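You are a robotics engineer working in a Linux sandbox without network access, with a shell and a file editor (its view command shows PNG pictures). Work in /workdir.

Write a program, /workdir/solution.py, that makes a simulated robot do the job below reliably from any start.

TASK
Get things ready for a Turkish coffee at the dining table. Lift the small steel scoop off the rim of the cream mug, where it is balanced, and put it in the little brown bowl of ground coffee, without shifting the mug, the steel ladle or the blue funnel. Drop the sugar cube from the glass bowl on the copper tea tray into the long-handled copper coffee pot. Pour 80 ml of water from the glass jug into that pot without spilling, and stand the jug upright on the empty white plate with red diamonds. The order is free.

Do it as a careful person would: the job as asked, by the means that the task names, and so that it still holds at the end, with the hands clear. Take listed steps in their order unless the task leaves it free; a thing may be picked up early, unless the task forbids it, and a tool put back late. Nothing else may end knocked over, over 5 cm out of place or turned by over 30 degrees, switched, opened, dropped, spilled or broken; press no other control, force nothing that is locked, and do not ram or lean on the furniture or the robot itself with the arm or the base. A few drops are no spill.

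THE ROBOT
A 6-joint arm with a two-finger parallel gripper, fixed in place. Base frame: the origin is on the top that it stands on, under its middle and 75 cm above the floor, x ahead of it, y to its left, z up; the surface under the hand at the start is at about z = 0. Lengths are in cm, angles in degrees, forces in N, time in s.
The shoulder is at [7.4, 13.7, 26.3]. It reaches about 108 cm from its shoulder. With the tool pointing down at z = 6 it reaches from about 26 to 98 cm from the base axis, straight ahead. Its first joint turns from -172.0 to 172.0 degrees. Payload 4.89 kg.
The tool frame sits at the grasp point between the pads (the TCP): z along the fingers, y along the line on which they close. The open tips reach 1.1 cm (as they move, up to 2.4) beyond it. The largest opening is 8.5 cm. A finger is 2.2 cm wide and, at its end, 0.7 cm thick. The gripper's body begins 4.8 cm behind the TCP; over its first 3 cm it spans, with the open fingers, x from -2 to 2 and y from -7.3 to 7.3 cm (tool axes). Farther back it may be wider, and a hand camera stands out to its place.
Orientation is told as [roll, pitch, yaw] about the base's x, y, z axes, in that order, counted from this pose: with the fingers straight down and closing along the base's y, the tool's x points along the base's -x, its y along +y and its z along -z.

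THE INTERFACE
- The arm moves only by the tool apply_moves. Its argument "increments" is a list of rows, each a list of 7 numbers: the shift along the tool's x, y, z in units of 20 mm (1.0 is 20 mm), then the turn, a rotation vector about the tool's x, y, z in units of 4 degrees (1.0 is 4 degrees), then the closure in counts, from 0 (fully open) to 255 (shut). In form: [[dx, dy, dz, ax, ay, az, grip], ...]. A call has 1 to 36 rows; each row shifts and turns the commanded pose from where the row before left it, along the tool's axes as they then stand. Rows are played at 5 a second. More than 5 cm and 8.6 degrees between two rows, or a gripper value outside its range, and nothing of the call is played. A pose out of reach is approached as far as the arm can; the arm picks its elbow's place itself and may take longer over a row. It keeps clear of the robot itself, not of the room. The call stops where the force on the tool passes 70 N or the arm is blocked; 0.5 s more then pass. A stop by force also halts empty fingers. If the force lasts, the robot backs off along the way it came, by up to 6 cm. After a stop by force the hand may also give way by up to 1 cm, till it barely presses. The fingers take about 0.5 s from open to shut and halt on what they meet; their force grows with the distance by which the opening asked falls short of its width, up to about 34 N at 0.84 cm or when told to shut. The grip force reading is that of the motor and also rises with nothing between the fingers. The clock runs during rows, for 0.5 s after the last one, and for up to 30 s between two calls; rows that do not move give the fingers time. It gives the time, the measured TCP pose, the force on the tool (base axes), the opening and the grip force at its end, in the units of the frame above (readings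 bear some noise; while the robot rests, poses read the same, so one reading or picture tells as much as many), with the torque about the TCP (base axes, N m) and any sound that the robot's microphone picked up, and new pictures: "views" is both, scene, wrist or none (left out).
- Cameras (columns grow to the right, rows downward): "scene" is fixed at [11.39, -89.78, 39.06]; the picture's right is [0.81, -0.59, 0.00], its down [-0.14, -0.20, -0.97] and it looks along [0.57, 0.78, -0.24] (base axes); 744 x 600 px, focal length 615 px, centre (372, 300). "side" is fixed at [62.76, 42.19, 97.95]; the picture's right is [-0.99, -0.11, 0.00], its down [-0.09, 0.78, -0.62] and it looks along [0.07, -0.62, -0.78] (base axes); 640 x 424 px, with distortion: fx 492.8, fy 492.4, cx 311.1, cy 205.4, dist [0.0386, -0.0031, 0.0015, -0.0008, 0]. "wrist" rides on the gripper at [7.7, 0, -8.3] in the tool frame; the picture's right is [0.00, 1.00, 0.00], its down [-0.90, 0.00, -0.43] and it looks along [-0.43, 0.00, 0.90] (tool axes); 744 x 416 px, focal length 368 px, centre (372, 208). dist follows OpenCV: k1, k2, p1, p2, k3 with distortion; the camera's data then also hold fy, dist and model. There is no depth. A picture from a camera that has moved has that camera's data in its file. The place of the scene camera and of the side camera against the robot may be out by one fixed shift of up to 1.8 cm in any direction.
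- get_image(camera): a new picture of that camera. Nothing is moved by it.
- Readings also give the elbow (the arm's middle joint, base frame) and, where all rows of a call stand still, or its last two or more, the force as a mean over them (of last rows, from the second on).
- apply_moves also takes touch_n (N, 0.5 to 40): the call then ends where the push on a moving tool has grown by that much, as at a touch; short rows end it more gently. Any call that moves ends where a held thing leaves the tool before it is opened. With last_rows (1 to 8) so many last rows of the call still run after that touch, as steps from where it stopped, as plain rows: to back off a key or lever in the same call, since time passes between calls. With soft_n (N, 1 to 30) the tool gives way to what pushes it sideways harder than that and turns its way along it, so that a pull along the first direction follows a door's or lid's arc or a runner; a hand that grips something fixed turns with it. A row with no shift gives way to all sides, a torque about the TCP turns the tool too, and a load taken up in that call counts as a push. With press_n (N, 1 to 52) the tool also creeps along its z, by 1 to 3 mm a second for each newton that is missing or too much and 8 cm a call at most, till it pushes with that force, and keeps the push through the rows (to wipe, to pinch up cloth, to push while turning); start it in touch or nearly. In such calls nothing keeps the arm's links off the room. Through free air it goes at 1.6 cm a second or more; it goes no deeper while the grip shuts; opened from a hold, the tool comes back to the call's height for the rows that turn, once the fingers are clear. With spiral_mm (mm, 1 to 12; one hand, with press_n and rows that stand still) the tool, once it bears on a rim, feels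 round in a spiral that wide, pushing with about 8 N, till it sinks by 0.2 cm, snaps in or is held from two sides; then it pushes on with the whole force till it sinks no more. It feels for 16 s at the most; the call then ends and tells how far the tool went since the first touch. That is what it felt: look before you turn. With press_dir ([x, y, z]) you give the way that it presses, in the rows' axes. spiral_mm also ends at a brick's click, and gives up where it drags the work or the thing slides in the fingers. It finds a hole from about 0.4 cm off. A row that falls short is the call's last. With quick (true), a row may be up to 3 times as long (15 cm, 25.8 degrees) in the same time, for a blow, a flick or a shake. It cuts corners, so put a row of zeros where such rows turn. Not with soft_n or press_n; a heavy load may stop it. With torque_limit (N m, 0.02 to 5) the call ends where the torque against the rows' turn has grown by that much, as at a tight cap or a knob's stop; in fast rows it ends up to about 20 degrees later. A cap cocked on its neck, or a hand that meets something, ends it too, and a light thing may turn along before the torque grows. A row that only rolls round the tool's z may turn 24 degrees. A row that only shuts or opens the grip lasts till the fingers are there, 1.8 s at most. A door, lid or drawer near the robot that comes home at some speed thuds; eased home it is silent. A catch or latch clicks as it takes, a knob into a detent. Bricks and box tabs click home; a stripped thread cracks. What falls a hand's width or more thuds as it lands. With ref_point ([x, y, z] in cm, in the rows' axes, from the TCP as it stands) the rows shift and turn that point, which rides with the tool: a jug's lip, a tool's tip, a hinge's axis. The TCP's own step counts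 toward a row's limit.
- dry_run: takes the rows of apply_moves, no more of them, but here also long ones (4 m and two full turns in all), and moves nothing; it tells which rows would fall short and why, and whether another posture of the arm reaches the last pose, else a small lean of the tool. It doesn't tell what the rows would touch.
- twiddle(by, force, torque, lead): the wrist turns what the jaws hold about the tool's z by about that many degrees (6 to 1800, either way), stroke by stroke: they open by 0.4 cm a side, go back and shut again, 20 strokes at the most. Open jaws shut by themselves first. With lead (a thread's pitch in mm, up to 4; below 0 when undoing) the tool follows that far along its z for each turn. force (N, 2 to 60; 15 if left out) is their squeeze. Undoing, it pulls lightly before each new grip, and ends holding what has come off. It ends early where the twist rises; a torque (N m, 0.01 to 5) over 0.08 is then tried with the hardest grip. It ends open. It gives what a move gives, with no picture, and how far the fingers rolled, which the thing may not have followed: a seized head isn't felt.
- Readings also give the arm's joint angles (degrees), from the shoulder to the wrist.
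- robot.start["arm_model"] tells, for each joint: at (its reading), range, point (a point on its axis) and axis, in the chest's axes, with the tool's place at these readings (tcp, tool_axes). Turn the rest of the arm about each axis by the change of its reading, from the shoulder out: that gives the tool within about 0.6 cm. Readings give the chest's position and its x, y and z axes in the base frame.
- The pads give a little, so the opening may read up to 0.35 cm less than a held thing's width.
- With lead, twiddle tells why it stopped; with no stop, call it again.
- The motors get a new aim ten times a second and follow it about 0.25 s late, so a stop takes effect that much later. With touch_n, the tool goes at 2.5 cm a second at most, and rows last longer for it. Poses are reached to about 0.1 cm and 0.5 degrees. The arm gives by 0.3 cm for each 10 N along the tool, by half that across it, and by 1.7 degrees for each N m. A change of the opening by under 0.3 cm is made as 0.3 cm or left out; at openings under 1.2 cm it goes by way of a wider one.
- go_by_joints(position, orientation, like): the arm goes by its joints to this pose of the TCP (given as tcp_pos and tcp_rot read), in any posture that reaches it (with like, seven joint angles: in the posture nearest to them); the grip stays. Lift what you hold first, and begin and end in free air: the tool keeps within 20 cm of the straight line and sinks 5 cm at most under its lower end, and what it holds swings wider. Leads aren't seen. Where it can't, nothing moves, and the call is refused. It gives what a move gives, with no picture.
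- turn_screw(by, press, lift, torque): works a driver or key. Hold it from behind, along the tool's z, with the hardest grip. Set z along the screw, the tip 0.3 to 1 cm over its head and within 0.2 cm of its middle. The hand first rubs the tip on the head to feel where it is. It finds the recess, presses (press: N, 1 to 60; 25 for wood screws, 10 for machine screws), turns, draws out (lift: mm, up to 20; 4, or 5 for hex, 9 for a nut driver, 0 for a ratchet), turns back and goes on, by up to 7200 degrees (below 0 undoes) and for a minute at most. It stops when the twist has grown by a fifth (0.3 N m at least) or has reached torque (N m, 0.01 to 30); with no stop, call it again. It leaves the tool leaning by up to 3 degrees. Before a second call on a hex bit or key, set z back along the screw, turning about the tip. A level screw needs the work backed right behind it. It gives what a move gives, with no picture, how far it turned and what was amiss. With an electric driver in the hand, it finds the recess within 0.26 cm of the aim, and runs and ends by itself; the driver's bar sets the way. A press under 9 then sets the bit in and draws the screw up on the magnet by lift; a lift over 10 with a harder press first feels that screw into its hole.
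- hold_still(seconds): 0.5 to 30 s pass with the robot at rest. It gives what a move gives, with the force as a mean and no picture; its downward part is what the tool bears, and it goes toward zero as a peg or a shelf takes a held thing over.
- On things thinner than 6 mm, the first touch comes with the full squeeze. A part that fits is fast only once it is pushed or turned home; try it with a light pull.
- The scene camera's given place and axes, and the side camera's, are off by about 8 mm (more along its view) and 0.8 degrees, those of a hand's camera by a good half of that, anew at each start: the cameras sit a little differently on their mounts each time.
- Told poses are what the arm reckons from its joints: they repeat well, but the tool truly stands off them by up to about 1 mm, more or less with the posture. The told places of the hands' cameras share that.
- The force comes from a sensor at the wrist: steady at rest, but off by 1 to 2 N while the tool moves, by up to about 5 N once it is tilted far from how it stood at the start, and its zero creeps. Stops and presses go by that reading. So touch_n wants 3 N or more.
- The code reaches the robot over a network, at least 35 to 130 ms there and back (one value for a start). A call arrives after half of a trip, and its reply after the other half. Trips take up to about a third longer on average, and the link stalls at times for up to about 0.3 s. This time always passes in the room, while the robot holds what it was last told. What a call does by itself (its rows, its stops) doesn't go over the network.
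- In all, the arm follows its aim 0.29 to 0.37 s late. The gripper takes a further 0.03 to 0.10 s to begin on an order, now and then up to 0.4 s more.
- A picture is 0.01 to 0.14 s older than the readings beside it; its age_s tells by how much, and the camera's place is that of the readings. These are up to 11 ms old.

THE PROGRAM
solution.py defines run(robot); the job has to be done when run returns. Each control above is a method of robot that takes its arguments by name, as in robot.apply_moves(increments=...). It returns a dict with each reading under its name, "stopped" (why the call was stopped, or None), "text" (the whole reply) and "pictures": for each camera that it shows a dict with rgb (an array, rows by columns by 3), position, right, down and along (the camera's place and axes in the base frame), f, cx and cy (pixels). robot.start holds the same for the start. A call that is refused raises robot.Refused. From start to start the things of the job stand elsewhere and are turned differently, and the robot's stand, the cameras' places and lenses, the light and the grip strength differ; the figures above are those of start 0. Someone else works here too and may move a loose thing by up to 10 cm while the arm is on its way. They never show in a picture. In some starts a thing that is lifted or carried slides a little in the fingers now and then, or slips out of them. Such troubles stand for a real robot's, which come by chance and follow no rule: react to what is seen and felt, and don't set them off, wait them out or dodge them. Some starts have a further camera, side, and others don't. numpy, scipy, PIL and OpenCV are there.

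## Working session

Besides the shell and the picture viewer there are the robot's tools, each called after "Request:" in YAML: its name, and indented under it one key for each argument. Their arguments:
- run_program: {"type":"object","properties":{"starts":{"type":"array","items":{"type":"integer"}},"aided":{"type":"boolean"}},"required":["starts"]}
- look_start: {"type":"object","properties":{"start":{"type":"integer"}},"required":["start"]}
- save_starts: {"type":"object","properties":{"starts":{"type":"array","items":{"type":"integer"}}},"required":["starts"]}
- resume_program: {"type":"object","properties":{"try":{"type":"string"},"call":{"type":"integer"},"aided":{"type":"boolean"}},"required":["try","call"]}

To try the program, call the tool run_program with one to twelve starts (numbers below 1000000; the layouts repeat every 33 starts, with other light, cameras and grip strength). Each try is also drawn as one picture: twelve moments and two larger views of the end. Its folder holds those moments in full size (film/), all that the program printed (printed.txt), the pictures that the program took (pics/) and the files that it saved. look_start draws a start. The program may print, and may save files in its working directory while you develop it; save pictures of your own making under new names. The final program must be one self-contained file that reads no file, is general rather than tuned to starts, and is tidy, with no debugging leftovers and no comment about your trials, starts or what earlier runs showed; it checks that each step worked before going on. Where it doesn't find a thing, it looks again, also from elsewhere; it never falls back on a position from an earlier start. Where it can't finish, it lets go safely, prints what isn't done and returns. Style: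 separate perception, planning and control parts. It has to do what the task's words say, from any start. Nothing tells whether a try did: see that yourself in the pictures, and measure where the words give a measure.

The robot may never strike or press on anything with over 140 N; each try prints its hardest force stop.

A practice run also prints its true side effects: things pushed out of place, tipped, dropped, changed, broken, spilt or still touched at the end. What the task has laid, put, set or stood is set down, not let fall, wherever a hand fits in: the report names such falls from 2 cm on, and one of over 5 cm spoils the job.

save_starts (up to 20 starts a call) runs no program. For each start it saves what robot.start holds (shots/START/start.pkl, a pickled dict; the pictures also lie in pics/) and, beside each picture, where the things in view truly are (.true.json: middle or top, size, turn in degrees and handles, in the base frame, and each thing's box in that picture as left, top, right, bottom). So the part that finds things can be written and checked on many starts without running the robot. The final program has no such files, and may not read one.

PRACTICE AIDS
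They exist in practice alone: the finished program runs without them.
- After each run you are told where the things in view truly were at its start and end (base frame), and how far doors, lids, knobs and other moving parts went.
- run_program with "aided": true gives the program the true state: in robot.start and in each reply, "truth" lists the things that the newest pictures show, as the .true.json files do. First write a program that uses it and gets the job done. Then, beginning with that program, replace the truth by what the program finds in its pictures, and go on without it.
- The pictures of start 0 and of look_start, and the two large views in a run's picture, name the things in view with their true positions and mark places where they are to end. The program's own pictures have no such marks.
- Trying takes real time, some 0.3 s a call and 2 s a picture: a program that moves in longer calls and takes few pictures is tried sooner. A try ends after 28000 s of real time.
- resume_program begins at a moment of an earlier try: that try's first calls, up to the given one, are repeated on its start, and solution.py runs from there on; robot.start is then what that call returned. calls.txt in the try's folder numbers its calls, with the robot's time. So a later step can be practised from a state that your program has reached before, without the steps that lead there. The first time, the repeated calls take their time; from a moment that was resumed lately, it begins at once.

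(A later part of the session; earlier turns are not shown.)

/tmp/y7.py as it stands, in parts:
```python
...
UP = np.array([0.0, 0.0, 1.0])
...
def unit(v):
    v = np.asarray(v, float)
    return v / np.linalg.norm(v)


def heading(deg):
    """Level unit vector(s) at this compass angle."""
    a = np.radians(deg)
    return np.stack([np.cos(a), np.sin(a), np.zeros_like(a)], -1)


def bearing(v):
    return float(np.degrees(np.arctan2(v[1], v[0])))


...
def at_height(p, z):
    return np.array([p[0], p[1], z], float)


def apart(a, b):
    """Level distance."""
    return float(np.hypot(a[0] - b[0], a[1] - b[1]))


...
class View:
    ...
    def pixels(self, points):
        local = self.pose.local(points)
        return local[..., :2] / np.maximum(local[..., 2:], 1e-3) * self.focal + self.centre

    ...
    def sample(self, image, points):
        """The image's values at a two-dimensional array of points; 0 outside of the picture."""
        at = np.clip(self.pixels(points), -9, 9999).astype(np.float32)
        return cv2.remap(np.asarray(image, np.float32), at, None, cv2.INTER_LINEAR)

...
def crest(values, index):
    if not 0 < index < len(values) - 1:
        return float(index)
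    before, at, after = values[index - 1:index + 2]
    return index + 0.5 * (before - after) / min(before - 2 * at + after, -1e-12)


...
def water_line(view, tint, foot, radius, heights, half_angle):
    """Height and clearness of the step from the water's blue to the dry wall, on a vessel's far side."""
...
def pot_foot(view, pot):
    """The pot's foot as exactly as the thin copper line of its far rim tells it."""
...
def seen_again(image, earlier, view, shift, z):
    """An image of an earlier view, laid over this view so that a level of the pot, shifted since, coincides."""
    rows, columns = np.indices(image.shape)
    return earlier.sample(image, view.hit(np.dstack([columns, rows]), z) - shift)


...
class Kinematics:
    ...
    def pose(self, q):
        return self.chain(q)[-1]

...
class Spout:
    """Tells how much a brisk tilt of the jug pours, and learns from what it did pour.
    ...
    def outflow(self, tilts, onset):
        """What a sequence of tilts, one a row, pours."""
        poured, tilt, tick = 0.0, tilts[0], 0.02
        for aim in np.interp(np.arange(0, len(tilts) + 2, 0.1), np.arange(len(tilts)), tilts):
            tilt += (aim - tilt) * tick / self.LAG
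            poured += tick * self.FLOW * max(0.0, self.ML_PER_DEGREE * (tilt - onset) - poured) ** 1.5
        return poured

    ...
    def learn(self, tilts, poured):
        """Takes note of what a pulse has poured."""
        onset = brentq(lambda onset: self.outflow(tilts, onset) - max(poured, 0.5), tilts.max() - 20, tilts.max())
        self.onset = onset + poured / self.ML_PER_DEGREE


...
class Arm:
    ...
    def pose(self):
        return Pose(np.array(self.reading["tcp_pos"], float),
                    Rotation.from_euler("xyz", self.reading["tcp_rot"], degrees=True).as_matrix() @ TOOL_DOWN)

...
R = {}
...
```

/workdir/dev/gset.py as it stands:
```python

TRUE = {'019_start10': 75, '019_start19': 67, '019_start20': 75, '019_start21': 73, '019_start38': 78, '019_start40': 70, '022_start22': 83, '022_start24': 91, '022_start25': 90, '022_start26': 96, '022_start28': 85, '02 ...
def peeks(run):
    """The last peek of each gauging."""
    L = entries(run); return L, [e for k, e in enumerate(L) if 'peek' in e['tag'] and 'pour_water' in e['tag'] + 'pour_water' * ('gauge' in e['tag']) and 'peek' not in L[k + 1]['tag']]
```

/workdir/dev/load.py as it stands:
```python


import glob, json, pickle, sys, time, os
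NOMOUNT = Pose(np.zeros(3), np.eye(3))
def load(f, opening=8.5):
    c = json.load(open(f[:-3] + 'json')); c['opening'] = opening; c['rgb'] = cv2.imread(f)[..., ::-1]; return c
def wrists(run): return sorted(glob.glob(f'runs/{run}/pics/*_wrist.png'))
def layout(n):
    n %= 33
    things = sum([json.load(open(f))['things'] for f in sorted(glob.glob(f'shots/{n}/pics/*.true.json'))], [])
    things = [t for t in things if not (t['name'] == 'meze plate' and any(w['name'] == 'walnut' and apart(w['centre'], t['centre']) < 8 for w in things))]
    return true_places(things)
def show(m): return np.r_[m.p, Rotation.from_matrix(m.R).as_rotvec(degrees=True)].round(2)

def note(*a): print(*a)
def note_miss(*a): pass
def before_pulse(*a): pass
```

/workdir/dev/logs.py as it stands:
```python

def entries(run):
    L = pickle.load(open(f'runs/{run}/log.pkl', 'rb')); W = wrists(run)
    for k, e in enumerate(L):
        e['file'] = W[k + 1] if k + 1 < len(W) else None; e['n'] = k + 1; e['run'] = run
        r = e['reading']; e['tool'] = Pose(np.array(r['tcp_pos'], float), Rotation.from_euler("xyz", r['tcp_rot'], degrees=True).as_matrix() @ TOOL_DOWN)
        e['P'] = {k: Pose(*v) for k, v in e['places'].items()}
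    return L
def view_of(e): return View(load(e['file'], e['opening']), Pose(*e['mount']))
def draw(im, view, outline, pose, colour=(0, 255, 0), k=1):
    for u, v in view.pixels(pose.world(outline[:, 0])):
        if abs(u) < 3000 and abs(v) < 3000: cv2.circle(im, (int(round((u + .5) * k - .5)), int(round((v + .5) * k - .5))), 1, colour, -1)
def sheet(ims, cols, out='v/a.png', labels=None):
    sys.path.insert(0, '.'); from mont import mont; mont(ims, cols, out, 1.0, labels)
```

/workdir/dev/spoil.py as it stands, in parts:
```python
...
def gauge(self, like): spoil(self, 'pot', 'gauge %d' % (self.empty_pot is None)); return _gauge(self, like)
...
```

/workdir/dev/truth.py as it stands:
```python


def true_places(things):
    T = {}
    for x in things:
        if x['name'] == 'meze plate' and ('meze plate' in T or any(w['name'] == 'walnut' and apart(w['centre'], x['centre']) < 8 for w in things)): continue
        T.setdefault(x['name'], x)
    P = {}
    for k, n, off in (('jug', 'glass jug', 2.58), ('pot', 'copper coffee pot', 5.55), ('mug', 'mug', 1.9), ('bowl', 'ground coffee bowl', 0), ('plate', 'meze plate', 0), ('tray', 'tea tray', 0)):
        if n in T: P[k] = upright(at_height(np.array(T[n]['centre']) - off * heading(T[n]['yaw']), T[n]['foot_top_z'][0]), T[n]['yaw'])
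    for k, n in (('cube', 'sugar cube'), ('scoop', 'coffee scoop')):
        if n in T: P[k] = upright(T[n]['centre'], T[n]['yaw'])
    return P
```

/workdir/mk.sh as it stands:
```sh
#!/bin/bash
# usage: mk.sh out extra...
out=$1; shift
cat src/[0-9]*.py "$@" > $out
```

```bash
cd /workdir; for r in 004 005 006; do echo == $r; head -c 2500 runs/${r}_start0/printed.txt; done; grep -n "hold_still" dev/e[1-6].py | cut -c1-220
```

```text
== 004
[-0.40673664 -0.91354546  0.        ] [0.40673664 0.91354546 0.        ]
above 4.9 [84.72, 4.37, 26.59] [-0.1, 0.1, 66.0] [0.42, -0.18, 0.19] [0.0, 0.08, 0.02] 4.16 0.2 {'centre': [81.9, -1.9, 8.5], 'yaw': 66.0, 'tilt': 0, 'foot_top_z': [0.0, 17.0], 'handles': [[84.8, 4.7, 10.2]]}
down 8.8 [84.71, 4.38, 12.61] [-0.1, 0.1, 66.0] [0.13, 0.1, -0.01] [-0.03, 0.01, 0.01] 4.16 0.2 {'centre': [81.9, -1.9, 8.5], 'yaw': 66.0, 'tilt': 0, 'foot_top_z': [0.0, 17.0], 'handles': [[84.8, 4.7, 10.2]]}
shut 12.0 [84.71, 4.4, 12.62] [-0.1, 0.1, 66.0] [0.52, 0.51, 0.21] [0.09, 0.01, 0.0] 1.2 33.9 {'centre': [81.9, -1.8, 8.5], 'yaw': 66.0, 'tilt': 0, 'foot_top_z': [0.0, 17.0], 'handles': [[84.8, 4.8, 10.2]]}
up2 15.8 [84.67, 4.38, 14.44] [0.0, 0.1, 66.0] [-0.8, -1.37, -5.08] [0.06, -0.06, -0.02] 1.2 33.7 {'centre': [82.0, -1.6, 9.4], 'yaw': 66.0, 'tilt': 7, 'foot_top_z': [-0.1, 18.9], 'handles': [[84.8, 4.8, 12.0]]}
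up15 20.9 [84.64, 4.37, 27.63] [0.0, -0.1, 66.0] [-0.26, 0.0, -7.08] [-0.08, 0.0, -0.01] 1.2 33.6 {'centre': [84.6, 4.4, 17.9], 'yaw': 66.0, 'tilt': 73, 'foot_top_z': [7.6, 28.1], 'handles': [[84.8, 4.9, 25.3]]}
23.6 [-0.31, 0.02, -6.98] [-0.08, -0.02, -0.01]
26.1 [-0.31, 0.02, -6.93] [-0.1, -0.01, 0.0]
28.7 [-0.29, -0.01, -6.9] [-0.05, 0.0, -0.01]
31.2 [-0.28, -0.02, -6.85] [-0.07, -0.02, -0.01]
33.8 [-0.29, -0.03, -6.77] [-0.06, -0.01, -0.01]
36.3 [-0.3, -0.06, -6.78] [-0.06, -0.01, -0.01]
38.9 [-0.3, -0.07, -6.75] [-0.06, -0.02, -0.01]
41.4 [-0.33, -0.06, -6.78] [-0.05, -0.02, -0.01]
44.0 [-0.31, -0.05, -6.77] [-0.06, -0.02, -0.02]
46.5 [-0.3, -0.05, -6.75] [-0.07, -0.01, -0.01]
49.0 [-0.29, -0.05, -6.72] [-0.08, 0.0, 0.0]
51.6 [-0.28, -0.04, -6.71] [-0.06, 0.0, 0.0]
54.1 [-0.28, -0.03, -6.71] [-0.06, 0.0, -0.01]
56.7 [-0.31, -0.04, -6.69] [-0.07, -0.04, 0.01]
59.2 [-0.28, -0.02, -6.68] [-0.05, -0.03, -0.01]
61.8 [-0.3, 0.0, -6.65] [-0.08, -0.01, -0.01]
64.3 [-0.31, 0.02, -6.66] [-0.07, -0.01, -0.01]
66.8 [-0.32, 0.01, -6.68] [-0.07, 0.0, 0.0]
69.4 [-0.31, 0.01, -6.69] [-0.05, -0.02, -0.01]
71.9 [-0.28, 0.06, -6.67] [-0.07, -0.04, -0.01]
74.5 [-0.28, 0.07, -6.68] [-0.05, -0.03, -0.01]
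77.0 [-0.28, 0.06, -6.66] [-0.07, 0.0, 0.0]
79.6 [-0.29, 0.06, -6.67] [-0.07, -0.03, -0.01]
82.1 [-0.32, 0.03, -6.66] [-0.06, -0.04, 0.0]
84.7 [-0.36, 0.02, -6.68] [-0.07, -0.03, -0.01]
end 86.2 [84.64, 4.37, 27.64] [0.0, -0.1, 66.0] [-0.37, 0.02, -6.67] [-0.06, -0.05, -0.01] 1.2 33.5 {'centre': [84.6, 4.3, 17.9], 'yaw': 66.0, 'tilt': 72, 'foot_top_z': [7.6, 28.1], 'handles': [[84== 005
handle6.8,15 shut 9.7 [83.65, 1.99, 14.98] [-0.1, 0.1, 66.0] [1.47, 0.45, 1.18] [-0.02, 0.02, -0.03] 0.03 1.15 33.6 [[81.9, -1.8, 8.5], 66.0, 0, [0.0, 17.0]]
handle6.8,15 up 13.3 [83.66, 2.03, 16.76] [-0.1, 0.3, 66.1] [0.94, 1.83, 0.52] [-0.04, -0.09, 0.02] 0.1 1.2 34.3 [[82.4, -0.8, 8.7], 66.0, 1, [0.0, 17.4]]
handle9.7,11 shut 27.7 [85.32, 5.5, 11.03] [0.0, -0.1, 65.9] [-0.06, 0.01, 0.7] [0.17, -0.04, -0.01] 0.17 1.2 33.5 [[82.4, -1.0, 8.5], 66.0, 0, [0.0, 17.0]]
handle9.7,11 up 31.0 [85.28, 5.5, 12.3] [0.0, -0.1, 65.8] [-0.44, -1.79, -4.51] [0.13, 0.01, -0.01] 0.13 1.2 33.6 [[82.3, -1.0, 9.2], 66.0, 5, [0.0, 18.4]]
handle9.0,14.6 shut 44.4 [85.0, 4.99, 14.6] [0.0, -0.1, 65.9] [0.6, 0.76, 0.72] [0.01, -0.11, 0.02] 0.11 1.2 33.6 [[82.3, -0.9, 8.5], 66.0, 0, [0.0, 17.0]]
handle9.0,14.6 up 47.9 [84.98, 4.97, 15.9] [0.1, -0.2, 65.8] [-0.85, -0.75, -5.51] [0.11, -0.1, -0.02] 0.15 1.2 33.9 [[82.4, -0.6, 9.2], 66.0, 5, [-0.1, 18.4]]
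rim90,10,17 shut 62.2 [76.98, -1.28, 16.99] [-8.8, -0.2, 65.9] [-0.8, 0.71, 0.97] [0.33, 0.56, 0.0] 0.65 0.28 29.9 [[82.3, -0.8, 8.6], 66.0, 1, [0.0, 17.1]]
rim90,10,17 up 65.5 [77.02, -1.27, 18.46] [-9.8, 0.1, 65.9] [-0.61, -0.48, -8.45] [0.22, 0.27, 0.0] 0.35 0.28 29.4 [[82.4, -0.9, 10.1], 66.0, 2, [1.4, 18.8]]
rim90,0,15.0 shut 78.9 [77.47, -1.54, 15.07] [-1.1, 0.1, 65.9] [1.22, -0.41, 1.59] [-0.23, -0.45, -0.01] 0.51 0.53 31.9 [[82.4, -0.9, 8.6], 66.0, 0, [0.0, 17.1]]
rim90,0,15.0 up 82.5 [77.39, -1.57, 16.49] [0.0, -0.1, 65.9] [-0.61, -0.33, -8.35] [0.13, 0.22, -0.02] 0.26 0.39 31.5 [[82.0, -0.7, 9.7], 66.0, 4, [0.9, 18.6]]
rim90,0,17.0 shut 96.5 [76.77, -1.29, 17.09] [-1.1, 0.0, 66.0] [0.78, -0.29, 1.46] [-0.27, -0.62, 0.0] 0.68 0.48 31.7 [[81.8, -0.7, 8.5], 66.0, 0, [0.0, 17.1]]
rim90,0,17.0 up 99.8 [76.7, -1.25, 18.22] [0.4, 0.0, 66.0] [0.06, -0.24, -7.43] [0.09, 0.17, -0.01] 0.19 0.28 29.3 [[80.8, -0.3, 9.1], 66.0, 8, [-0.1, 18.3]]
rim72,10,17 shut 114.0 [76.25, 0.61, 17.0] [-8.9, 0.1, 47.9] [-1.55, 0.33, 0.47] [0.54, 0.32, 0.01] 0.63 0.69 33.7 [[80.7, -0.2, 8.5], 66.0, 0, [0.0, 17.1]]
rim72,10,17 up 117.4 [76.23, 0.62, 18.45] [-9.8, 0.2, 47.9] [-0.11, -0.75, -8.44] [0.37, 0.31, -0.01] 0.48 0.64 33.9 [[80.8, -0.3, 10.1], 66.0, 1, [1.4, 18.8]]
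rim90,-4,13.5 shut 131.1 [75.95, -0.89, 13.53] [2.6, 0.1, 65.9] [1.39, -1.9, -0.03] [-0.11, -0.65, -0.01] 0.66 0.55 32.8 [[80.8, -0.3, 8.5], 66.0, 0, [0.0, 17.1]]
rim90,-4,13.5 up 134.4 [75.81, -0.89, 14.96] [3.8, -0.1, 65.9] [-0.1, -0.73, -8.2] [0.17, 0.22, -0.01] 0.28 0.48 31.4 [[80.== 006
open 6.9 [76.61, -2.4, 17.03] [-9.2, -0.1, 66.1] [-0.54, -0.32, 0.53] [0.04, -0.06, 0.01] 3.47 0.1 [[81.9, -1.9, 8.5], 66.0, 0, [0.0, 17.0]]
shut 10.3 [76.59, -2.38, 17.02] [-8.4, -0.1, 66.1] [0.08, -0.01, -0.03] [0.21, 0.25, 0.0] 0.28 29.1 [[81.9, -1.8, 8.6], 66.0, 0, [0.0, 17.1]]
up 16.9 [76.63, -2.36, 31.04] [-8.9, 0.2, 66.1] [-0.18, -0.77, -8.28] [0.25, 0.34, 0.0] 0.28 29.6 [[82.0, -1.9, 21.9], 66.0, 1, [13.2, 30.5]]
over 27.7 [85.34, -30.41, 30.5] [-8.5, -0.5, -65.6] [-0.43, -0.14, -8.44] [0.25, -0.41, -0.01] 0.28 29.2 [[82.1, -34.7, 21.3], -66.0, 0, [12.7, 29.9]]
[-28.0, 68.6, 0.0, 1.2, 65.0, 97.0, 37.9]
tilt25 34.1 [84.22, -30.63, 24.85] [16.2, -0.2, -65.5] [-0.23, -0.8, -8.02] [0.09, -0.01, 0.03] 0.28 29.6 [[84.7, -33.2, 14.5], -65.0, 24, [4.5, 24.5]]
tilt50 39.7 [82.23, -31.75, 20.74] [41.2, -0.3, -65.5] [-0.14, -1.02, -7.65] [-0.1, 0.48, 0.13] 0.28 29.7 [[86.5, -32.6, 11.0], -65.0, 47, [1.3, 20.7]]
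tilt52.0 42.3 [81.98, -31.82, 20.5] [43.0, 0.2, -65.5] [-0.28, -1.05, -7.56] [-0.12, 0.47, 0.13] 0.28 29.4 [[86.5, -32.5, 10.9], -65.0, 49, [1.2, 20.6]]
tilt53.0 44.8 [81.86, -31.86, 20.35] [43.9, 0.1, -65.5] [-0.01, -1.26, -7.36] [-0.12, 0.53, 0.17] 0.28 29.7 [[86.6, -32.5, 10.8], -65.0, 50, [1.2, 20.4]]
tilt54.0 47.3 [81.76, -32.01, 20.2] [44.9, 0.0, -65.5] [-0.22, -1.66, -7.49] [-0.09, 0.5, 0.19] 0.28 29.7 [[86.6, -32.6, 10.7], -65.0, 50, [1.2, 20.3]]
tilt55.0 49.8 [81.62, -31.99, 20.05] [45.9, -0.1, -65.5] [-0.69, -1.74, -7.56] [-0.06, 0.45, 0.2] 0.32 29.7 [[86.6, -32.5, 10.7], -65.0, 51, [1.2, 20.2]]
tilt56.0 52.3 [81.51, -32.04, 19.89] [47.0, -0.1, -65.5] [-0.6, -1.17, -7.26] [-0.17, 0.5, 0.13] 0.32 29.6 [[86.7, -32.5, 10.6], -65.0, 52, [1.2, 20.0]]
tilt57.0 54.8 [81.38, -32.08, 19.7] [48.0, 0.0, -65.5] [0.0, -1.59, -7.26] [-0.13, 0.59, 0.23] 0.32 30.2 [[86.7, -32.5, 10.5], -65.0, 53, [1.1, 19.8]]
tilt58.0 57.3 [81.26, -32.21, 19.57] [48.8, -0.1, -65.5] [-0.12, -1.1, -7.14] [-0.18, 0.63, 0.18] 0.32 30.0 [[86.7, -32.6, 10.4], -65.0, 54, [1.1, 19.7]]
tilt59.0 59.8 [81.15, -32.22, 19.44] [50.2, 0.1, -65.5] [-0.62, -2.06, -6.73] [-0.13, 0.61, 0.25] 0.32 29.5 [[86.7, -32.4, 10.4], -65.0, 55, [1.1, 19.6]]
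tilt60.0 62.3 [81.0, -32.23, 19.25] [51.0, 0.0, -65.5] [0.22, -1.1, -6.68] [-0.22, 0.69, 0.19] 0.32 30.6 [[86.6, -32.5, 10.2], -65.0, 56, [1.0, 19.4]]
tilt61.0 64.8 [80.88, -32.31, 19.04] [52.1, -0.2, -65.5] [-0.21, -0.36, -7.51] [-0.27, 0.61, 0.09] 0.32 30.0 [[86.6, -32.5, 10.1], -65.0, 56, [1.0, 19.3]]
tilt62.0 67.3 [80.77, -32.39, 18.89] [53.0, -0.dev/e1.py:4:    r = robot.hold_still(seconds=2); print(r['text']); print({k: v for k, v in r.items() if k != 'text'})
dev/e2.py:5:        r = a.last = robot.hold_still(seconds=sec); t = things(robot.get_image(camera='side')).get('glass jug')
dev/e2.py:15:        r = robot.hold_still(seconds=2); print(r['t'], r['mean force'], r['moment'])
dev/e3.py:7:        r = a.last = robot.hold_still(seconds=sec); t = things(robot.get_image(camera='side')).get('glass jug')
dev/e4.py:5:        r = a.last = robot.hold_still(seconds=sec); t = things(robot.get_image(camera='side')).get('glass jug')
dev/e5.py:7:        r = a.last = robot.hold_still(seconds=sec); t = things(robot.get_image(camera='side')).get('glass jug') if tr else {}
dev/e6.py:29:            r = robot.hold_still(seconds=0.5); out.append((r['t'], r['mean force'][2]))
```

```bash
cd /workdir; cat > /tmp/x8.py <<'EOF'
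D = pickle.load(open('/tmp/gauge.pkl', 'rb'))
print(D[0].keys())
tiles = []
for d in D:
    row = []
    for key in ('peek',):
        for v, p in (d[key][0], d[key][-1]):
            f = pot_foot(v, p); c = v.pixels(f + 5 * UP)
            dirn = f - v.pose.p; b = bearing(dirn)
            # virtual upright camera looking at the pot
            z = unit(f + 5 * UP - v.pose.p); x = heading(b - 90); y = np.cross(z, x); dist = np.linalg.norm(f + 5 * UP - v.pose.p)
            u = np.linspace(-4.5, 4.5, 180); P = f + 5 * UP + u[None, :, None] * x + (u[:, None, None] - 1.5) * y
            im = v.sample(np.exp(v.logs) - 8, P); row.append(np.clip(im * 1.3, 0, 255).astype(np.uint8))
        print(d['ml'], 'dist', round(dist, 1), 'slant', round(np.degrees(np.arccos(-z[2])), 1), 'px', c.round(), 'bearing', round(b))
    t = np.hstack(row); cv2.putText(t, str(d['ml']), (2, 14), 0, .5, (255, 255, 0)); tiles.append(t)
cv2.imwrite('v/a.png', np.vstack([np.hstack(tiles[k:k + 4]) for k in (0, 4, 8)])[..., ::-1])
EOF
./mk.sh /tmp/y8.py dev/truth.py dev/load.py dev/logs.py dev/gset.py /tmp/x8.py && python3 /tmp/y8.py
```

```text
dict_keys(['run', 'ml', 'T', 'peek', 'side'])
67 dist 33.3 slant 28.9 px [513. 172.] bearing 11
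70 dist 33.8 slant 27.5 px [512. 165.] bearing 14
73 dist 33.4 slant 28.0 px [511. 163.] bearing 14
75 dist 33.1 slant 28.2 px [508. 167.] bearing 15
75 dist 33.9 slant 28.2 px [262. 187.] bearing -73
78 dist 33.3 slant 27.1 px [512. 162.] bearing 14
83 dist 33.7 slant 28.2 px [513. 166.] bearing 13
85 dist 34.0 slant 27.3 px [546. 134.] bearing 18
86 dist 33.0 slant 27.9 px [515. 162.] bearing 16
90 dist 34.1 slant 28.5 px [548. 144.] bearing 18
91 dist 33.5 slant 28.2 px [509. 165.] bearing 13
96 dist 33.7 slant 27.3 px [525. 135.] bearing 13
```

View /workdir/v/a.png

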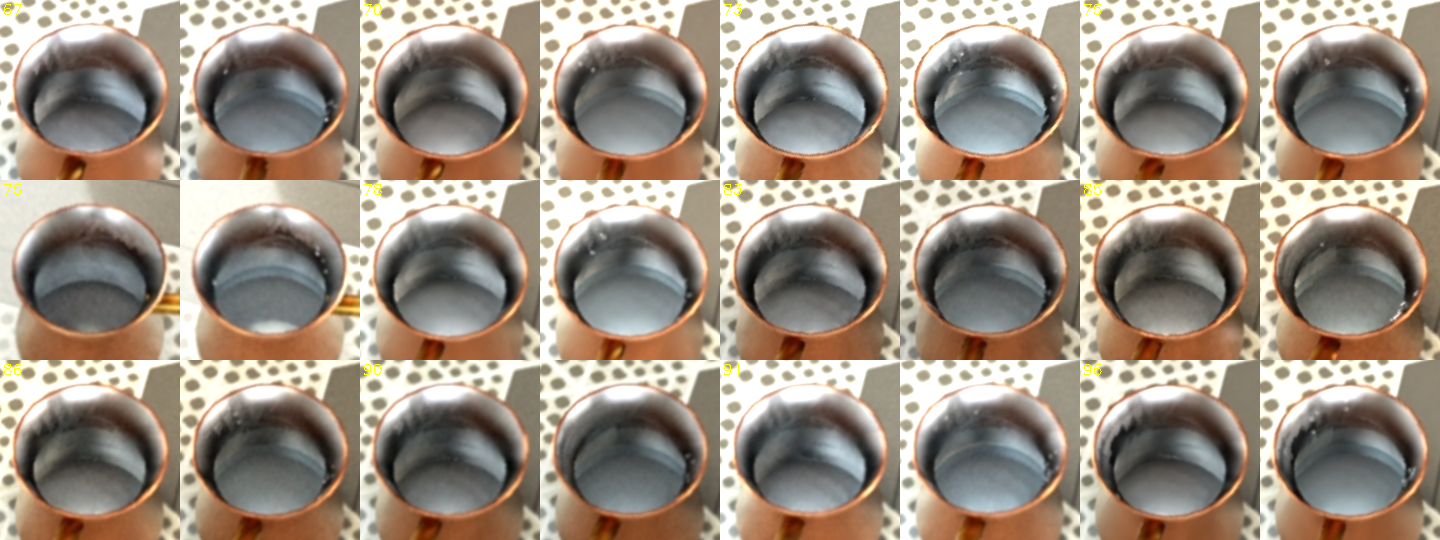

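```bash
cd /workdir; cat dev/logs.py | head -40; ls /tmp/x5.py && cat /tmp/x5.py | head -30; python3 -c "import matplotlib; print(matplotlib.__version__)"
```

```text
def entries(run):
    L = pickle.load(open(f'runs/{run}/log.pkl', 'rb')); W = wrists(run)
    for k, e in enumerate(L):
        e['file'] = W[k + 1] if k + 1 < len(W) else None; e['n'] = k + 1; e['run'] = run
        r = e['reading']; e['tool'] = Pose(np.array(r['tcp_pos'], float), Rotation.from_euler("xyz", r['tcp_rot'], degrees=True).as_matrix() @ TOOL_DOWN)
        e['P'] = {k: Pose(*v) for k, v in e['places'].items()}
    return L
def view_of(e): return View(load(e['file'], e['opening']), Pose(*e['mount']))
def draw(im, view, outline, pose, colour=(0, 255, 0), k=1):
    for u, v in view.pixels(pose.world(outline[:, 0])):
        if abs(u) < 3000 and abs(v) < 3000: cv2.circle(im, (int(round((u + .5) * k - .5)), int(round((v + .5) * k - .5))), 1, colour, -1)
def sheet(ims, cols, out='v/a.png', labels=None):
    sys.path.insert(0, '.'); from mont import mont; mont(ims, cols, out, 1.0, labels)
/tmp/x5.py
D = []
for run, ml in sorted(TRUE.items(), key=lambda i: i[1]):
    L, P = peeks(run); T = true_places(P[-1]['truth'])['pot']
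    A = [e for e in L if 'look_round/find' in e['tag'] and e['tag'].endswith('look')]; B = [e for e in L if 'drop_cube' in e['tag'] and e['tag'].endswith('look')]
    side = lambda E: [v for v in map(view_of, E) if 8 < apart(v.pose.p, T.p) < 12 and abs(v.pose.p[2] - 31) < 1][0]
    item = dict(run=run, ml=ml, T=T)
    for key, vs in (('peek', [view_of(e) for e in P]), ('side', [side(A[:6]), side(B[:3])])):
        item[key] = [(v, confirm('pot', v, T) or T) for v in vs]
    D.append(item)
pickle.dump(D, open('/tmp/gauge.pkl', 'wb'))Traceback (most recent call last):
  File "<string>", line 1, in <module>
    import matplotlib; print(matplotlib.__version__)
    ^^^^^^^^^^^^^^^^^
ModuleNotFoundError: No module named 'matplotlib'
```

```bash
cd /workdir; cat > /tmp/x8.py <<'EOF'
D = pickle.load(open('/tmp/gauge.pkl', 'rb')); H = np.arange(-1.5, 4.0, 0.02)
def wall(v, f, im, half=50): return v.sample(im, f + 3.9 * heading(bearing(f - v.pose.p) + np.linspace(-half, half, 101)) + H[:, None, None] * UP)
tiles = []
for d in D:
    (va, pa), (vb, pb) = d['peek'][0], d['peek'][-1]; fa, fb = pot_foot(va, pa), pot_foot(vb, pb)
    A, B = wall(va, fa, np.exp(va.logs) - 8), wall(vb, fb, np.exp(vb.logs) - 8)
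    dif = (B - A)
    plot = np.full((len(H), 160, 3), 255, np.uint8)
    m = dif[:, 15:-15].mean(1)
    for z in (0, 1, 2, 3): plot[int((z - H[0]) / .02)] = 200
    plot[:, 60] = 200
    for prof, col in ((m[:, 0], (255, 0, 0)), (m[:, 2], (0, 0, 255)), (2 * (m[:, 2] - m[:, 0]), (0, 0, 0)), (A[:, 15:-15, 1].mean(1) / 2 - 60, (0, 160, 0))):
        cv2.polylines(plot, [np.column_stack([60 + prof * 1.5, np.arange(len(H))]).astype(np.int32)], False, col)
    t = np.hstack([np.clip(B * 1.3, 0, 255), np.clip(128 + 4 * dif, 0, 255), plot]).astype(np.uint8)[::-1].copy()
    cv2.putText(t, str(d['ml']), (2, 14), 0, .5, (255, 255, 0)); tiles.append(t)
cv2.imwrite('v/a.png', np.vstack([np.hstack(tiles[k:k + 4]) for k in (0, 4, 8)])[..., ::-1])
EOF
./mk.sh /tmp/y8.py dev/truth.py dev/load.py dev/logs.py dev/gset.py /tmp/x8.py && python3 /tmp/y8.py
```

```text
(no output)
```

View /workdir/v/a.png

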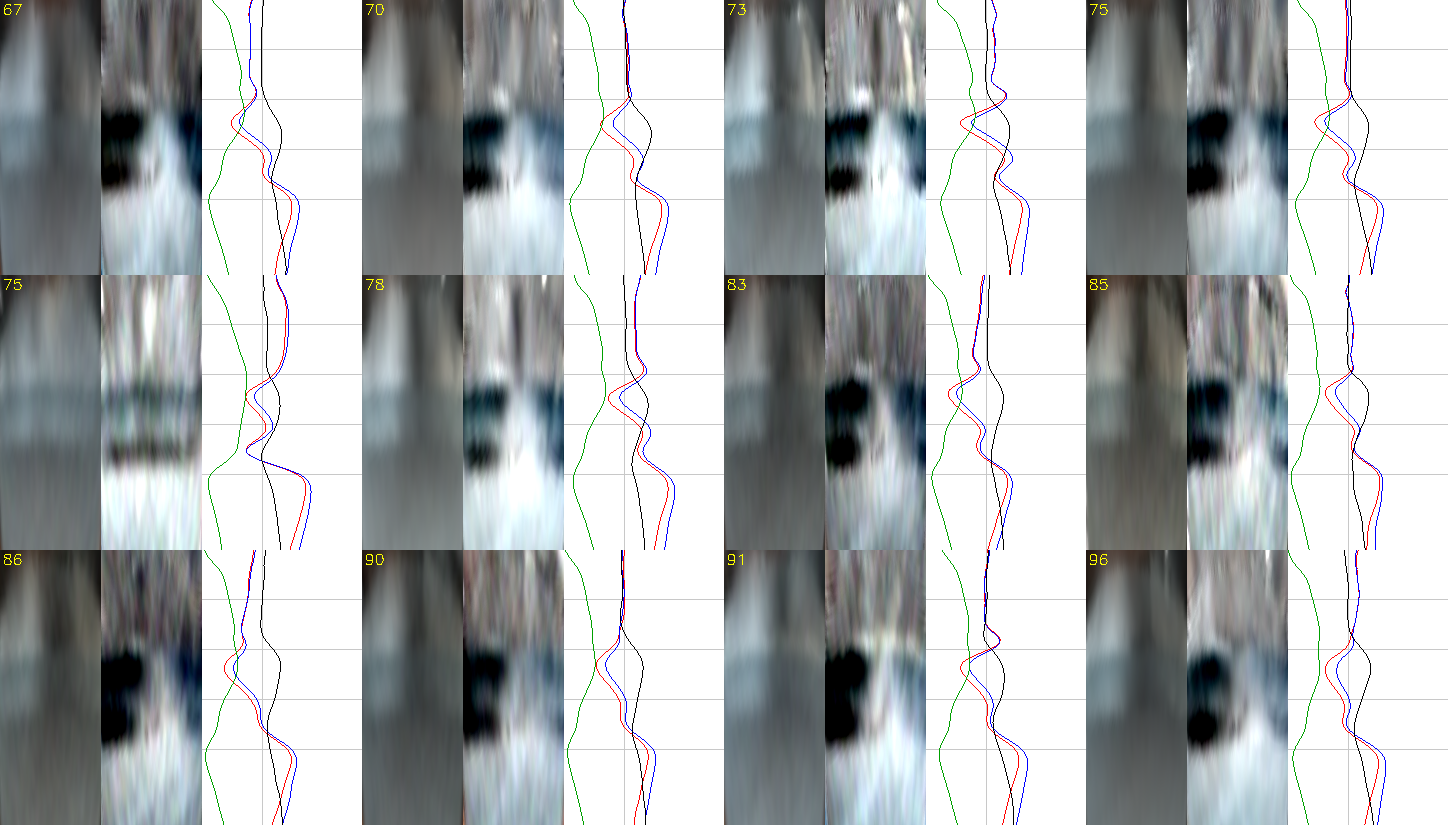

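```bash
cd /workdir; cat > /tmp/x9.py <<'EOF'
D = pickle.load(open('/tmp/gauge.pkl', 'rb')); R = pickle.load(open('/tmp/pulses.pkl', 'rb')); H = np.arange(-1.0, 4.0, 0.02)
def wall(v, f, im, half=45): return v.sample(im, f + 3.9 * heading(bearing(f - v.pose.p) + np.linspace(-half, half, 61)) + H[:, None, None] * UP)
def step(prof, lo, hi, sig, sign=1, order=1):
    r = sign * gaussian_filter1d(prof, sig / .02, order=order); r[(H < lo) | (H > hi)] = -9; return H[0] + .02 * crest(r, int(np.argmax(r)))
def series(sp, tilts, o):
    V = [0]
    for t in tilts: V.append(V[-1] + sp.outflow(t, o + V[-1] / sp.ML_PER_DEGREE))
    return np.array(V[1:])
sp = Spout(7.3); F = {}; VV = []; RUN = []
for n, d in enumerate(D):
    r = R[d['run']]; o = brentq(lambda o: series(sp, r['tilts'], o)[-1] - d['ml'], 55, 72); V = series(sp, r['tilts'], o)
    pk = d['peek']
    if d['run'] == '022_start22': pk = [pk[k] for k in (0, 1, 2, 4)]
    if d['run'] == '022_start25': pk = [pk[0]] + pk[2:]
    assert len(pk) == len(V) + 1, (d['run'], len(pk), len(V))
    va, pa = pk[0]; fa = pot_foot(va, pa)
    for (vb, pb), v in zip(pk[1:], V):
        fb = pot_foot(vb, pb)
        W = lambda im: (wall(vb, fb, im(vb)) - wall(va, fa, im(va))).mean(1)
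        lin = lambda v: (np.exp(v.warmth) - 1) * np.exp(v.light)
        w, l, rd, c = W(lambda v: v.warmth), W(lambda v: v.light), W(lambda v: v.logs[..., 0]), W(lin)
        f = {'warm .15': step(w, .8, 2.8, .15), 'warm .3': step(w, .8, 2.8, .3), 'lin .15': step(c, .8, 2.8, .15), 'lin .3': step(c, .8, 2.8, .3), 'red': step(rd, .9, 2.8, .12), 'red .25': step(rd, .9, 2.8, .25)}
        fl = step(l, -.5, .8, .12, -1); fe = step(wall(va, fa, va.light).mean(1), -.5, 1, .15, 1); dirn = unit(at_height(fb - vb.pose.p, 0))
        for k in list(f): f[k + ' - floorL'] = f[k] - fl; f[k + ' - floorE'] = f[k] - fe; f[k + ' outline'] = f[k] + (fb - pb.p) @ dirn / .6
        f['floorL'] = fl; f['floorE'] = fe
        for k, x in f.items(): F.setdefault(k, []).append(x)
        VV.append(v); RUN.append(n)
VV, RUN = np.array(VV), np.array(RUN)
def kalman(n, ml, P0=6.5 ** 2, Q=2.0 ** 2, Rv=4.0 ** 2):
    r = R[D[n]['run']]; s = Spout(r['level']); s.onset += 0.02 - 0.35 * (r['level'] - 7.3); water = 0; P = P0
    for t, m in zip(r['tilts'], ml):
        e = s.outflow(t, s.onset); g = P / (P + Rv); p = e + g * (m - water - e); P = P * (1 - g) + Q
        s.learn(t, p); water += p
    return water - D[n]['ml']
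for k, x in F.items():
    x = np.array(x); c = np.polyfit(VV, x, 2); g = np.linspace(20, 130, 500); curve = np.polyval(c, g)
    if k.startswith('floor'): print(k, x.round(2)); continue
    slope = np.polyval(np.polyder(c), VV); ml = VV + (x - np.polyval(c, VV)) / slope; res = ml - VV
    last = np.array([res[RUN == n][-1] for n in range(12)]); first = np.array([res[RUN == n][0] for n in range(12)]); ke = np.array([kalman(n, ml[RUN == n]) for n in range(12)])
    print(f'{k:20s} ml/cm@50,80 {1 / np.polyval(np.polyder(c), 50):4.0f} {1 / np.polyval(np.polyder(c), 80):4.0f} sd all {res.std():4.1f} first {first.std():4.1f} last {last.std():4.1f} kalman {ke.std():4.1f}', ke.round().astype(int))
EOF
./mk.sh /tmp/y9.py dev/truth.py dev/load.py dev/logs.py dev/gset.py /tmp/x9.py && python3 /tmp/y9.py
```

```text
warm .15             ml/cm@50,80   51   76 sd all  4.9 first  3.4 last  4.3 kalman  3.2 [ 3  2  3  1  1 -4  2  0  5  0 -4 -6]
warm .3              ml/cm@50,80   52   77 sd all  5.7 first  3.6 last  4.7 kalman  3.3 [ 4  1  4  2  1 -3  3 -2  4  1 -6 -6]
lin .15              ml/cm@50,80   54   64 sd all  5.3 first  4.5 last  3.8 kalman  3.6 [ 0  0  3  2  6 -3  2 -1  6 -2 -6 -5]
lin .3               ml/cm@50,80   57   67 sd all  5.7 first  4.1 last  4.5 kalman  3.6 [ 2  0  4  2  4 -3  3 -2  6 -1 -7 -4]
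red                  ml/cm@50,80   48  117 sd all  7.1 first  4.9 last  5.0 kalman  3.9 [ 8  2  3  2 -1 -2  3  1 -5  5  1 -7]
red .25              ml/cm@50,80  261  204 sd all 67.5 first 108.7 last  8.1 kalman 34.4 [  2  88 -10 -17 -29 -17  -1   1  19  56 -24 -32]
warm .15 - floorL    ml/cm@50,80   59   84 sd all  4.8 first  3.3 last  4.1 kalman  3.0 [ 0  2  4  2  2 -1  1 -2  5 -4 -4 -3]
warm .15 - floorE    ml/cm@50,80   66   52 sd all 12.4 first 12.9 last 11.3 kalman 11.5 [  7   8 -36   8   7   3   6   1   7  -2   0  -3]
warm .15 outline     ml/cm@50,80   55   63 sd all  5.4 first  3.8 last  6.4 kalman  4.3 [-1  2  1  5 -6 -1  3 -1  8  2 -8 -4]
warm .3 - floorL     ml/cm@50,80   61   86 sd all  5.7 first  3.7 last  4.6 kalman  3.3 [ 0  1  5  3  3  0  2 -4  4 -3 -6 -3]
warm .3 - floorE     ml/cm@50,80   69   53 sd all 12.8 first 13.6 last 11.6 kalman 11.6 [  7   8 -36   8   8   3   6   1   6  -2  -1  -2]
warm .3 outline      ml/cm@50,80   57   64 sd all  6.0 first  4.4 last  6.8 kalman  4.5 [-1  1  2  6 -6  0  4 -2  7  3 -9 -3]
lin .15 - floorL     ml/cm@50,80   64   69 sd all  5.7 first  5.5 last  4.2 kalman  4.1 [-4  0  4  3  8  0  2 -2  6 -5 -6 -2]
lin .15 - floorE     ml/cm@50,80   72   46 sd all 12.8 first 14.7 last 10.0 kalman 11.4 [  3   6 -34   8  12   2   6   1   7  -3  -1  -1]
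lin .15 outline      ml/cm@50,80   59   55 sd all  5.7 first  4.4 last  6.1 kalman  4.2 [-5  0  2  5  0 -1  3 -1  8  0 -9 -2]
lin .3 - floorL      ml/cm@50,80   68   74 sd all  6.0 first  5.1 last  4.6 kalman  4.0 [-2  0  5  3  5  0  3 -4  6 -4 -7 -1]
lin .3 - floorE      ml/cm@50,80   78   48 sd all 13.6 first 16.0 last 10.6 kalman 11.7 [  5   7 -36   8  10   3   7   0   8  -3  -2   0]
lin .3 outline       ml/cm@50,80   63   58 sd all  6.2 first  4.5 last  6.8 kalman  4.5 [-4  0  2  5 -3  0  4 -3  8  1 -9 -2]
red - floorL         ml/cm@50,80   55  137 sd all  7.7 first  4.8 last  6.0 kalman  3.3 [ 5  3  4  3  0  2  2 -2 -7 -3  2  5]
red - floorE         ml/cm@50,80   61   69 sd all 13.7 first 12.6 last 14.1 kalman 13.1 [ 11   9 -40   9   6   5   7   2   0  -2   2  -3]
red outline          ml/cm@50,80   51   90 sd all  6.6 first  5.2 last  7.7 kalman  4.9 [ 3  3  1  6 -9  1  5 -1  0  5 -9 -5]Traceback (most recent call last):
  File "/tmp/y9.py", line 1649, in <module>
    last = np.array([res[RUN == n][-1] for n in range(12)]); first = np.array([res[RUN == n][0] for n in range(12)]); ke = np.array([kalman(n, ml[RUN == n]) for n in range(12)])
                                                                                                                                     ~~~~~~^^^^^^^^^^^^^^^^^
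  File "/tmp/y9.py", line 1643, in kalman
    s.learn(t, p); water += p
    ~~~~~~~^^^^^^
  File "/tmp/y9.py", line 1040, in learn
    onset = brentq(lambda onset: self.outflow(tilts, onset) - max(poured, 0.5), tilts.max() - 20, tilts.max())
    r = _zeros._brentq(f, a, b, xtol, rtol, maxiter, args, full_output, disp)
ValueError: f(a) and f(b) must have different signs
```

```bash
cd /workdir; cat > /tmp/x10.py <<'EOF'
D = pickle.load(open('/tmp/gauge.pkl', 'rb')); R = pickle.load(open('/tmp/pulses.pkl', 'rb'))
def series(sp, tilts, o):
    V = [0]
    for t in tilts: V.append(V[-1] + sp.outflow(t, o + V[-1] / sp.ML_PER_DEGREE))
    return np.array(V[1:])
sp = Spout(7.3); P = []; H = np.arange(0.2, 4, .02); O = []
for n, d in enumerate(D):
    r = R[d['run']]; o = brentq(lambda o: series(sp, r['tilts'], o)[-1] - d['ml'], 55, 72); V = series(sp, r['tilts'], o); O.append((r['level'], o))
    pk = d['peek']
    if d['run'] == '022_start22': pk = [pk[k] for k in (0, 1, 2, 4)]
    if d['run'] == '022_start25': pk = [pk[0]] + pk[2:]
    for kind, (va, pa), rest, VS in ((0, pk[0], pk[1:], V), (1, d['side'][0], d['side'][1:], [d['ml']])):
        for (vb, pb), v in zip(rest, VS):
            f = pot_foot(vb, pb); tint = vb.warmth - seen_again(va.warmth, va, vb, f - pot_foot(va, pa), 2.0)
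            lv = water_line(vb, tint, f, np.full(len(H), 3.9), H, 40)[0]
            P.append((kind, v, lv, (apart(vb.pose.p, f) + 3.9) / (vb.pose.p[2] - lv), n))
P = np.array(P); pickle.dump(P, open('/tmp/points.pkl', 'wb')); O = np.array(O); c = np.polyfit(O[:, 0] - 7.3, O[:, 1], 1); print('onset', c, (O[:, 1] - np.polyval(c, O[:, 0] - 7.3)).std())
Z = np.arange(0, 4, .01)
def model(x, V, tan):
    floor, z0, k = x; r = 3.9 - k * np.maximum(0, Z - z0); vol = np.cumsum(np.pi * r ** 2) * .01; vol -= np.interp(floor, Z, vol)
    z = np.interp(V, vol, Z); return z - (3.9 - np.interp(z, Z, r)) / tan * 1.06
for sel in (P[:, 0] >= 0, P[:, 0] == 0):
    s = least_squares(lambda x: model(x, P[sel, 1], P[sel, 3]) - P[sel, 2], [0.3, 1.3, .25]); res = model(s.x, P[:, 1], P[:, 3]) - P[:, 2]
    print(s.x.round(3), [(res[P[:, 0] == k].mean().round(3), res[P[:, 0] == k].std().round(3)) for k in (0, 1)], P[P[:, 0] == 0, 3].mean(), P[P[:, 0] == 1, 3].mean())
EOF
./mk.sh /tmp/y10.py dev/truth.py dev/load.py dev/logs.py dev/gset.py /tmp/x10.py && python3 /tmp/y10.py
```

```text
onset [-3.77220833 64.63898517] 0.2877561237877287
[0.281 1.551 0.222] [(np.float64(0.003), np.float64(0.07)), (np.float64(-0.007), np.float64(0.032))] 0.5941469762641778 0.47695417231280324
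[0.283 1.484 0.195] [(np.float64(0.0), np.float64(0.069)), (np.float64(-0.008), np.float64(0.04))] 0.5941469762641778 0.47695417231280324
```

```bash
cd /workdir; for r in 022_start22 022_start25 022_start28 022_start24 019_start38 019_start40 019_start62 019_start56 019_start8 019_start15; do echo == $r; awk '/found cube/{f=1} f' runs/$r/notes.txt | awk '/found bowl/{exit} {print}' | grep -v -E "pic [0-9]+ .*look|confirm|slide" | cut -c1-150 | head -16; done
```

```text
== 022_start22
299 found cube [ 46.04 -39.53   1.92] 3 err [-0.06 -0.13  0.42] -1
299 SPOIL reach cube [ 0.9 -3.5  0. ]
303 pic 52 dule_as_main/_run_code/drop_cube/reach/reach/sight 2.96
303 TROUBLE Trouble('the cube is no longer where it was') [46.91, -43.14, 10.46] 2.96 [-0.2, 0.4, 0.2]
303 pic 53 _run_module_as_main/_run_code/let_go 2.96
315 found pot [ 76.95 -43.13   0.  ] 179 err [-0.1  -0.13  0.  ] -1
315 cube in pot False
319 found tray [ 46.77 -32.13   0.  ] 0 err [-0.23 -0.13  0.  ] 0
324 found cube [ 45.99 -39.53   1.89] 5 err [-0.11 -0.13  0.39] 1
326 pic 59 dule_as_main/_run_code/drop_cube/reach/reach/sight 2.96
334 SPOIL carry pot [0.1 3.3 0. ]
334 width 1.11 [73.14, -40.99, 18.63] 337.6
338 miss 4.18 3.2 stopped in row 14: the held thing left the tool; the commanded pose is now the measured one [73.14, -40.99, 18.63] 2/carry/sight/tra
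338 SOUND ['heard: thud']
338 TROUBLE Trouble('the load has slipped in the fingers or out of them') [73.14, -40.99, 18.63] 1.11 [0.0, 0.4, -0.1]
338 pic 60 _run_module_as_main/_run_code/let_go 1.11
== 022_start25
304 found cube [ 46.16 -39.32   2.06] 3 err [0.06 0.08 0.56] -1
304 SPOIL reach cube [-8.2 -3.3  0. ]
308 pic 52 dule_as_main/_run_code/drop_cube/reach/reach/sight 2.96
308 TROUBLE Trouble('the cube is no longer where it was') [38.03, -42.59, 10.65] 2.96 [0.4, 0.9, -0.1]
308 pic 53 _run_module_as_main/_run_code/let_go 2.96
320 found pot [ 77.1  -42.86   0.  ] 179 err [0.05 0.14 0.  ] -1
320 cube in pot False
324 found tray [ 46.92 -31.97   0.  ] 0 err [-0.08  0.03  0.  ] 0
332 found cube [ 46.15 -39.31   2.05] 4 err [0.05 0.09 0.55] 0
334 pic 60 dule_as_main/_run_code/drop_cube/reach/reach/sight 2.96
342 SPOIL carry pot [3.  5.3 0. ]
347 pic 61 ule_as_main/_run_code/drop_cube/carry2/carry/sight 1.6
347    true in tool [-0.29 -0.02  2.4 ] tilt 0 F [0.2, 0.4, 0.0]
350    true in tool [-0.32 -0.02  2.31] tilt 31 F [-0.3, 0.0, -0.7]
360 pic 63 code/drop_cube/carry2/carry/find/find/leads/survey 1.6
360    true in tool [-0.35 -0.    2.43] tilt 26 F [-1.0, -0.6, -0.2]
== 022_start28
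235 found cube [ 46.13 -39.44   1.91] 5 err [ 0.03 -0.04  0.41] 1
235 SPOIL reach cube [-6.4  6.8  0. ]
239 pic 45 dule_as_main/_run_code/drop_cube/reach/reach/sight 2.92
239 TROUBLE Trouble('the cube is no longer where it was') [39.73, -32.61, 10.54] 2.92 [0.1, -0.1, 0.8]
239 pic 46 _run_module_as_main/_run_code/let_go 2.92
251 found pot [ 77.05 -43.03   0.  ] 179 err [-0.   -0.03  0.  ] -1
251 cube in pot False
256 found tray [ 46.85 -32.08   0.  ] 0 err [-0.15 -0.08  0.  ] 0
264 found cube [ 46.13 -39.44   2.  ] 4 err [ 0.03 -0.04  0.5 ] 0
269 pic 53 dule_as_main/_run_code/drop_cube/reach/reach/sight 2.96
277 SPOIL carry pot [ 3.3 -6.   0. ]
277 width 1.16 [58.93, -47.25, 18.78] 279.1
279 miss 21.58 35.9 stopped in row 10: the held thing left the tool; the commanded pose is now the measured one [58.93, -47.25, 18.78] 2/carry/sight/t
279 SOUND ['heard: thud']
279 TROUBLE Trouble('the load has slipped in the fingers or out of them') [58.93, -47.25, 18.78] 1.16 [0.1, 0.5, 0.9]
279 pic 54 _run_module_as_main/_run_code/let_go 1.16
== 022_start24
246 found cube [ 46.22 -39.38   2.08] 4 err [0.12 0.02 0.58] 0
246 SPOIL reach cube [1.9 6.7 0. ]
250 pic 43 dule_as_main/_run_code/drop_cube/reach/reach/sight 2.94
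250 TROUBLE Trouble('the cube is no longer where it was') [48.11, -32.74, 10.71] 2.94 [-0.2, 0.2, -0.4]
250 pic 44 _run_module_as_main/_run_code/let_go 2.94
262 found pot [ 77.09 -43.04   0.  ] 179 err [ 0.04 -0.04  0.  ] -1
262 cube in pot False
266 found tray [ 47.12 -32.17   0.  ] 0 err [ 0.12 -0.17  0.  ] 0
273 found cube [ 46.19 -39.43   2.01] 4 err [ 0.09 -0.03  0.51] 0
276 pic 51 dule_as_main/_run_code/drop_cube/reach/reach/sight 2.94
284 SPOIL carry pot [5.3 1.1 0. ]
289 pic 52 ule_as_main/_run_code/drop_cube/carry2/carry/sight 1.6
289    true in tool [-0.25  0.05  2.49] tilt 1 F [-0.3, 0.1, 0.0]
291    true in tool [-0.22  0.1   2.45] tilt 29 F [-0.7, 1.0, -0.2]
302 pic 54 code/drop_cube/carry2/carry/find/find/leads/survey 1.6
302    true in tool [-0.33  0.06  2.48] tilt 25 F [-0.4, 0.4, 0.7]
== 019_start38
208 found cube [ 45.95 -39.43   1.99] 4 err [-0.15 -0.03  0.49] 0
212 pic 31 run_module_as_main/_run_code/drop_cube/reach/sight 2.92
215 miss 1.14 0.4 stopped in row 7: the force on the tool changed by as much as was asked; the commanded pose now lies on the row's line, as far along
224 pic 32 run_module_as_main/_run_code/drop_cube/carry/sight 1.6
224    true in tool [ 0.09 -0.06  2.69] tilt 0 F [-0.6, -0.2, -0.3]
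236 floor change 0.71
== 019_start40
231 found cube [ 46.05 -39.4    1.97] 4 err [-0.05  0.    0.47] 0
236 pic 31 run_module_as_main/_run_code/drop_cube/reach/sight 2.92
240 miss 1.19 0.5 stopped in row 8: the force on the tool changed by as much as was asked; the commanded pose now lies on the row's line, as far along
250 pic 32 run_module_as_main/_run_code/drop_cube/carry/sight 1.6
250    true in tool [-0.03  0.    2.54] tilt 1 F [-0.3, 0.2, 0.6]
262 MOVED sugar cube ([77.0, -43.0, 14.9], 249.8) -> [77.2, -42.2, 1.0] tcp [72.45, -42.97, 20.56]
262 floor change 0.71
== 019_start62
410 found cube [66.74 30.7   2.09] 49 err [-0.06  0.1   0.59] 0
419 pic 53 run_module_as_main/_run_code/drop_cube/reach/sight 2.88
423 miss 0.99 0.4 stopped in row 7: the force on the tool changed by as much as was asked; the commanded pose now lies on the row's line, as far along
432 pic 54 run_module_as_main/_run_code/drop_cube/carry/sight 1.6
432    true in tool [0.26 0.   2.43] tilt 1 F [-0.1, -0.3, 0.0]
445 floor change 0.65
== 019_start56
232 found cube [59.82 23.51  1.97] 49 err [0.02 0.01 0.47] 0
235 pic 33 run_module_as_main/_run_code/drop_cube/reach/sight 2.97
238 miss 1.13 0.3 stopped in row 7: the force on the tool changed by as much as was asked; the commanded pose now lies on the row's line, as far along
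247 pic 34 run_module_as_main/_run_code/drop_cube/carry/sight 1.6
247    true in tool [0.14 0.01 2.39] tilt 1 F [0.0, 1.2, 0.7]
259 floor change 0.55
== 019_start8
344 found cube [ 46.11 -39.22   2.12] 4 err [0.01 0.18 0.62] 0
349 pic 47 run_module_as_main/_run_code/drop_cube/reach/sight 2.88
353 miss 0.9 0.5 stopped in row 7: the force on the tool changed by as much as was asked; the commanded pose now lies on the row's line, as far along 
362 pic 48 run_module_as_main/_run_code/drop_cube/carry/sight 1.61
362    true in tool [-0.34  0.03  2.43] tilt 0 F [0.2, 0.7, 0.4]
374 floor change 0.74
== 019_start15
204 found cube [ 46.16 -39.46   1.97] 4 err [ 0.06 -0.06  0.47] 0
209 pic 31 run_module_as_main/_run_code/drop_cube/reach/sight 2.91
213 miss 1.16 0.3 stopped in row 8: the force on the tool changed by as much as was asked; the commanded pose now lies on the row's line, as far along
221 pic 32 run_module_as_main/_run_code/drop_cube/carry/sight 1.61
221    true in tool [-0.17  0.    2.41] tilt 1 F [-0.6, -0.1, 0.5]
234 floor change 0.8
```

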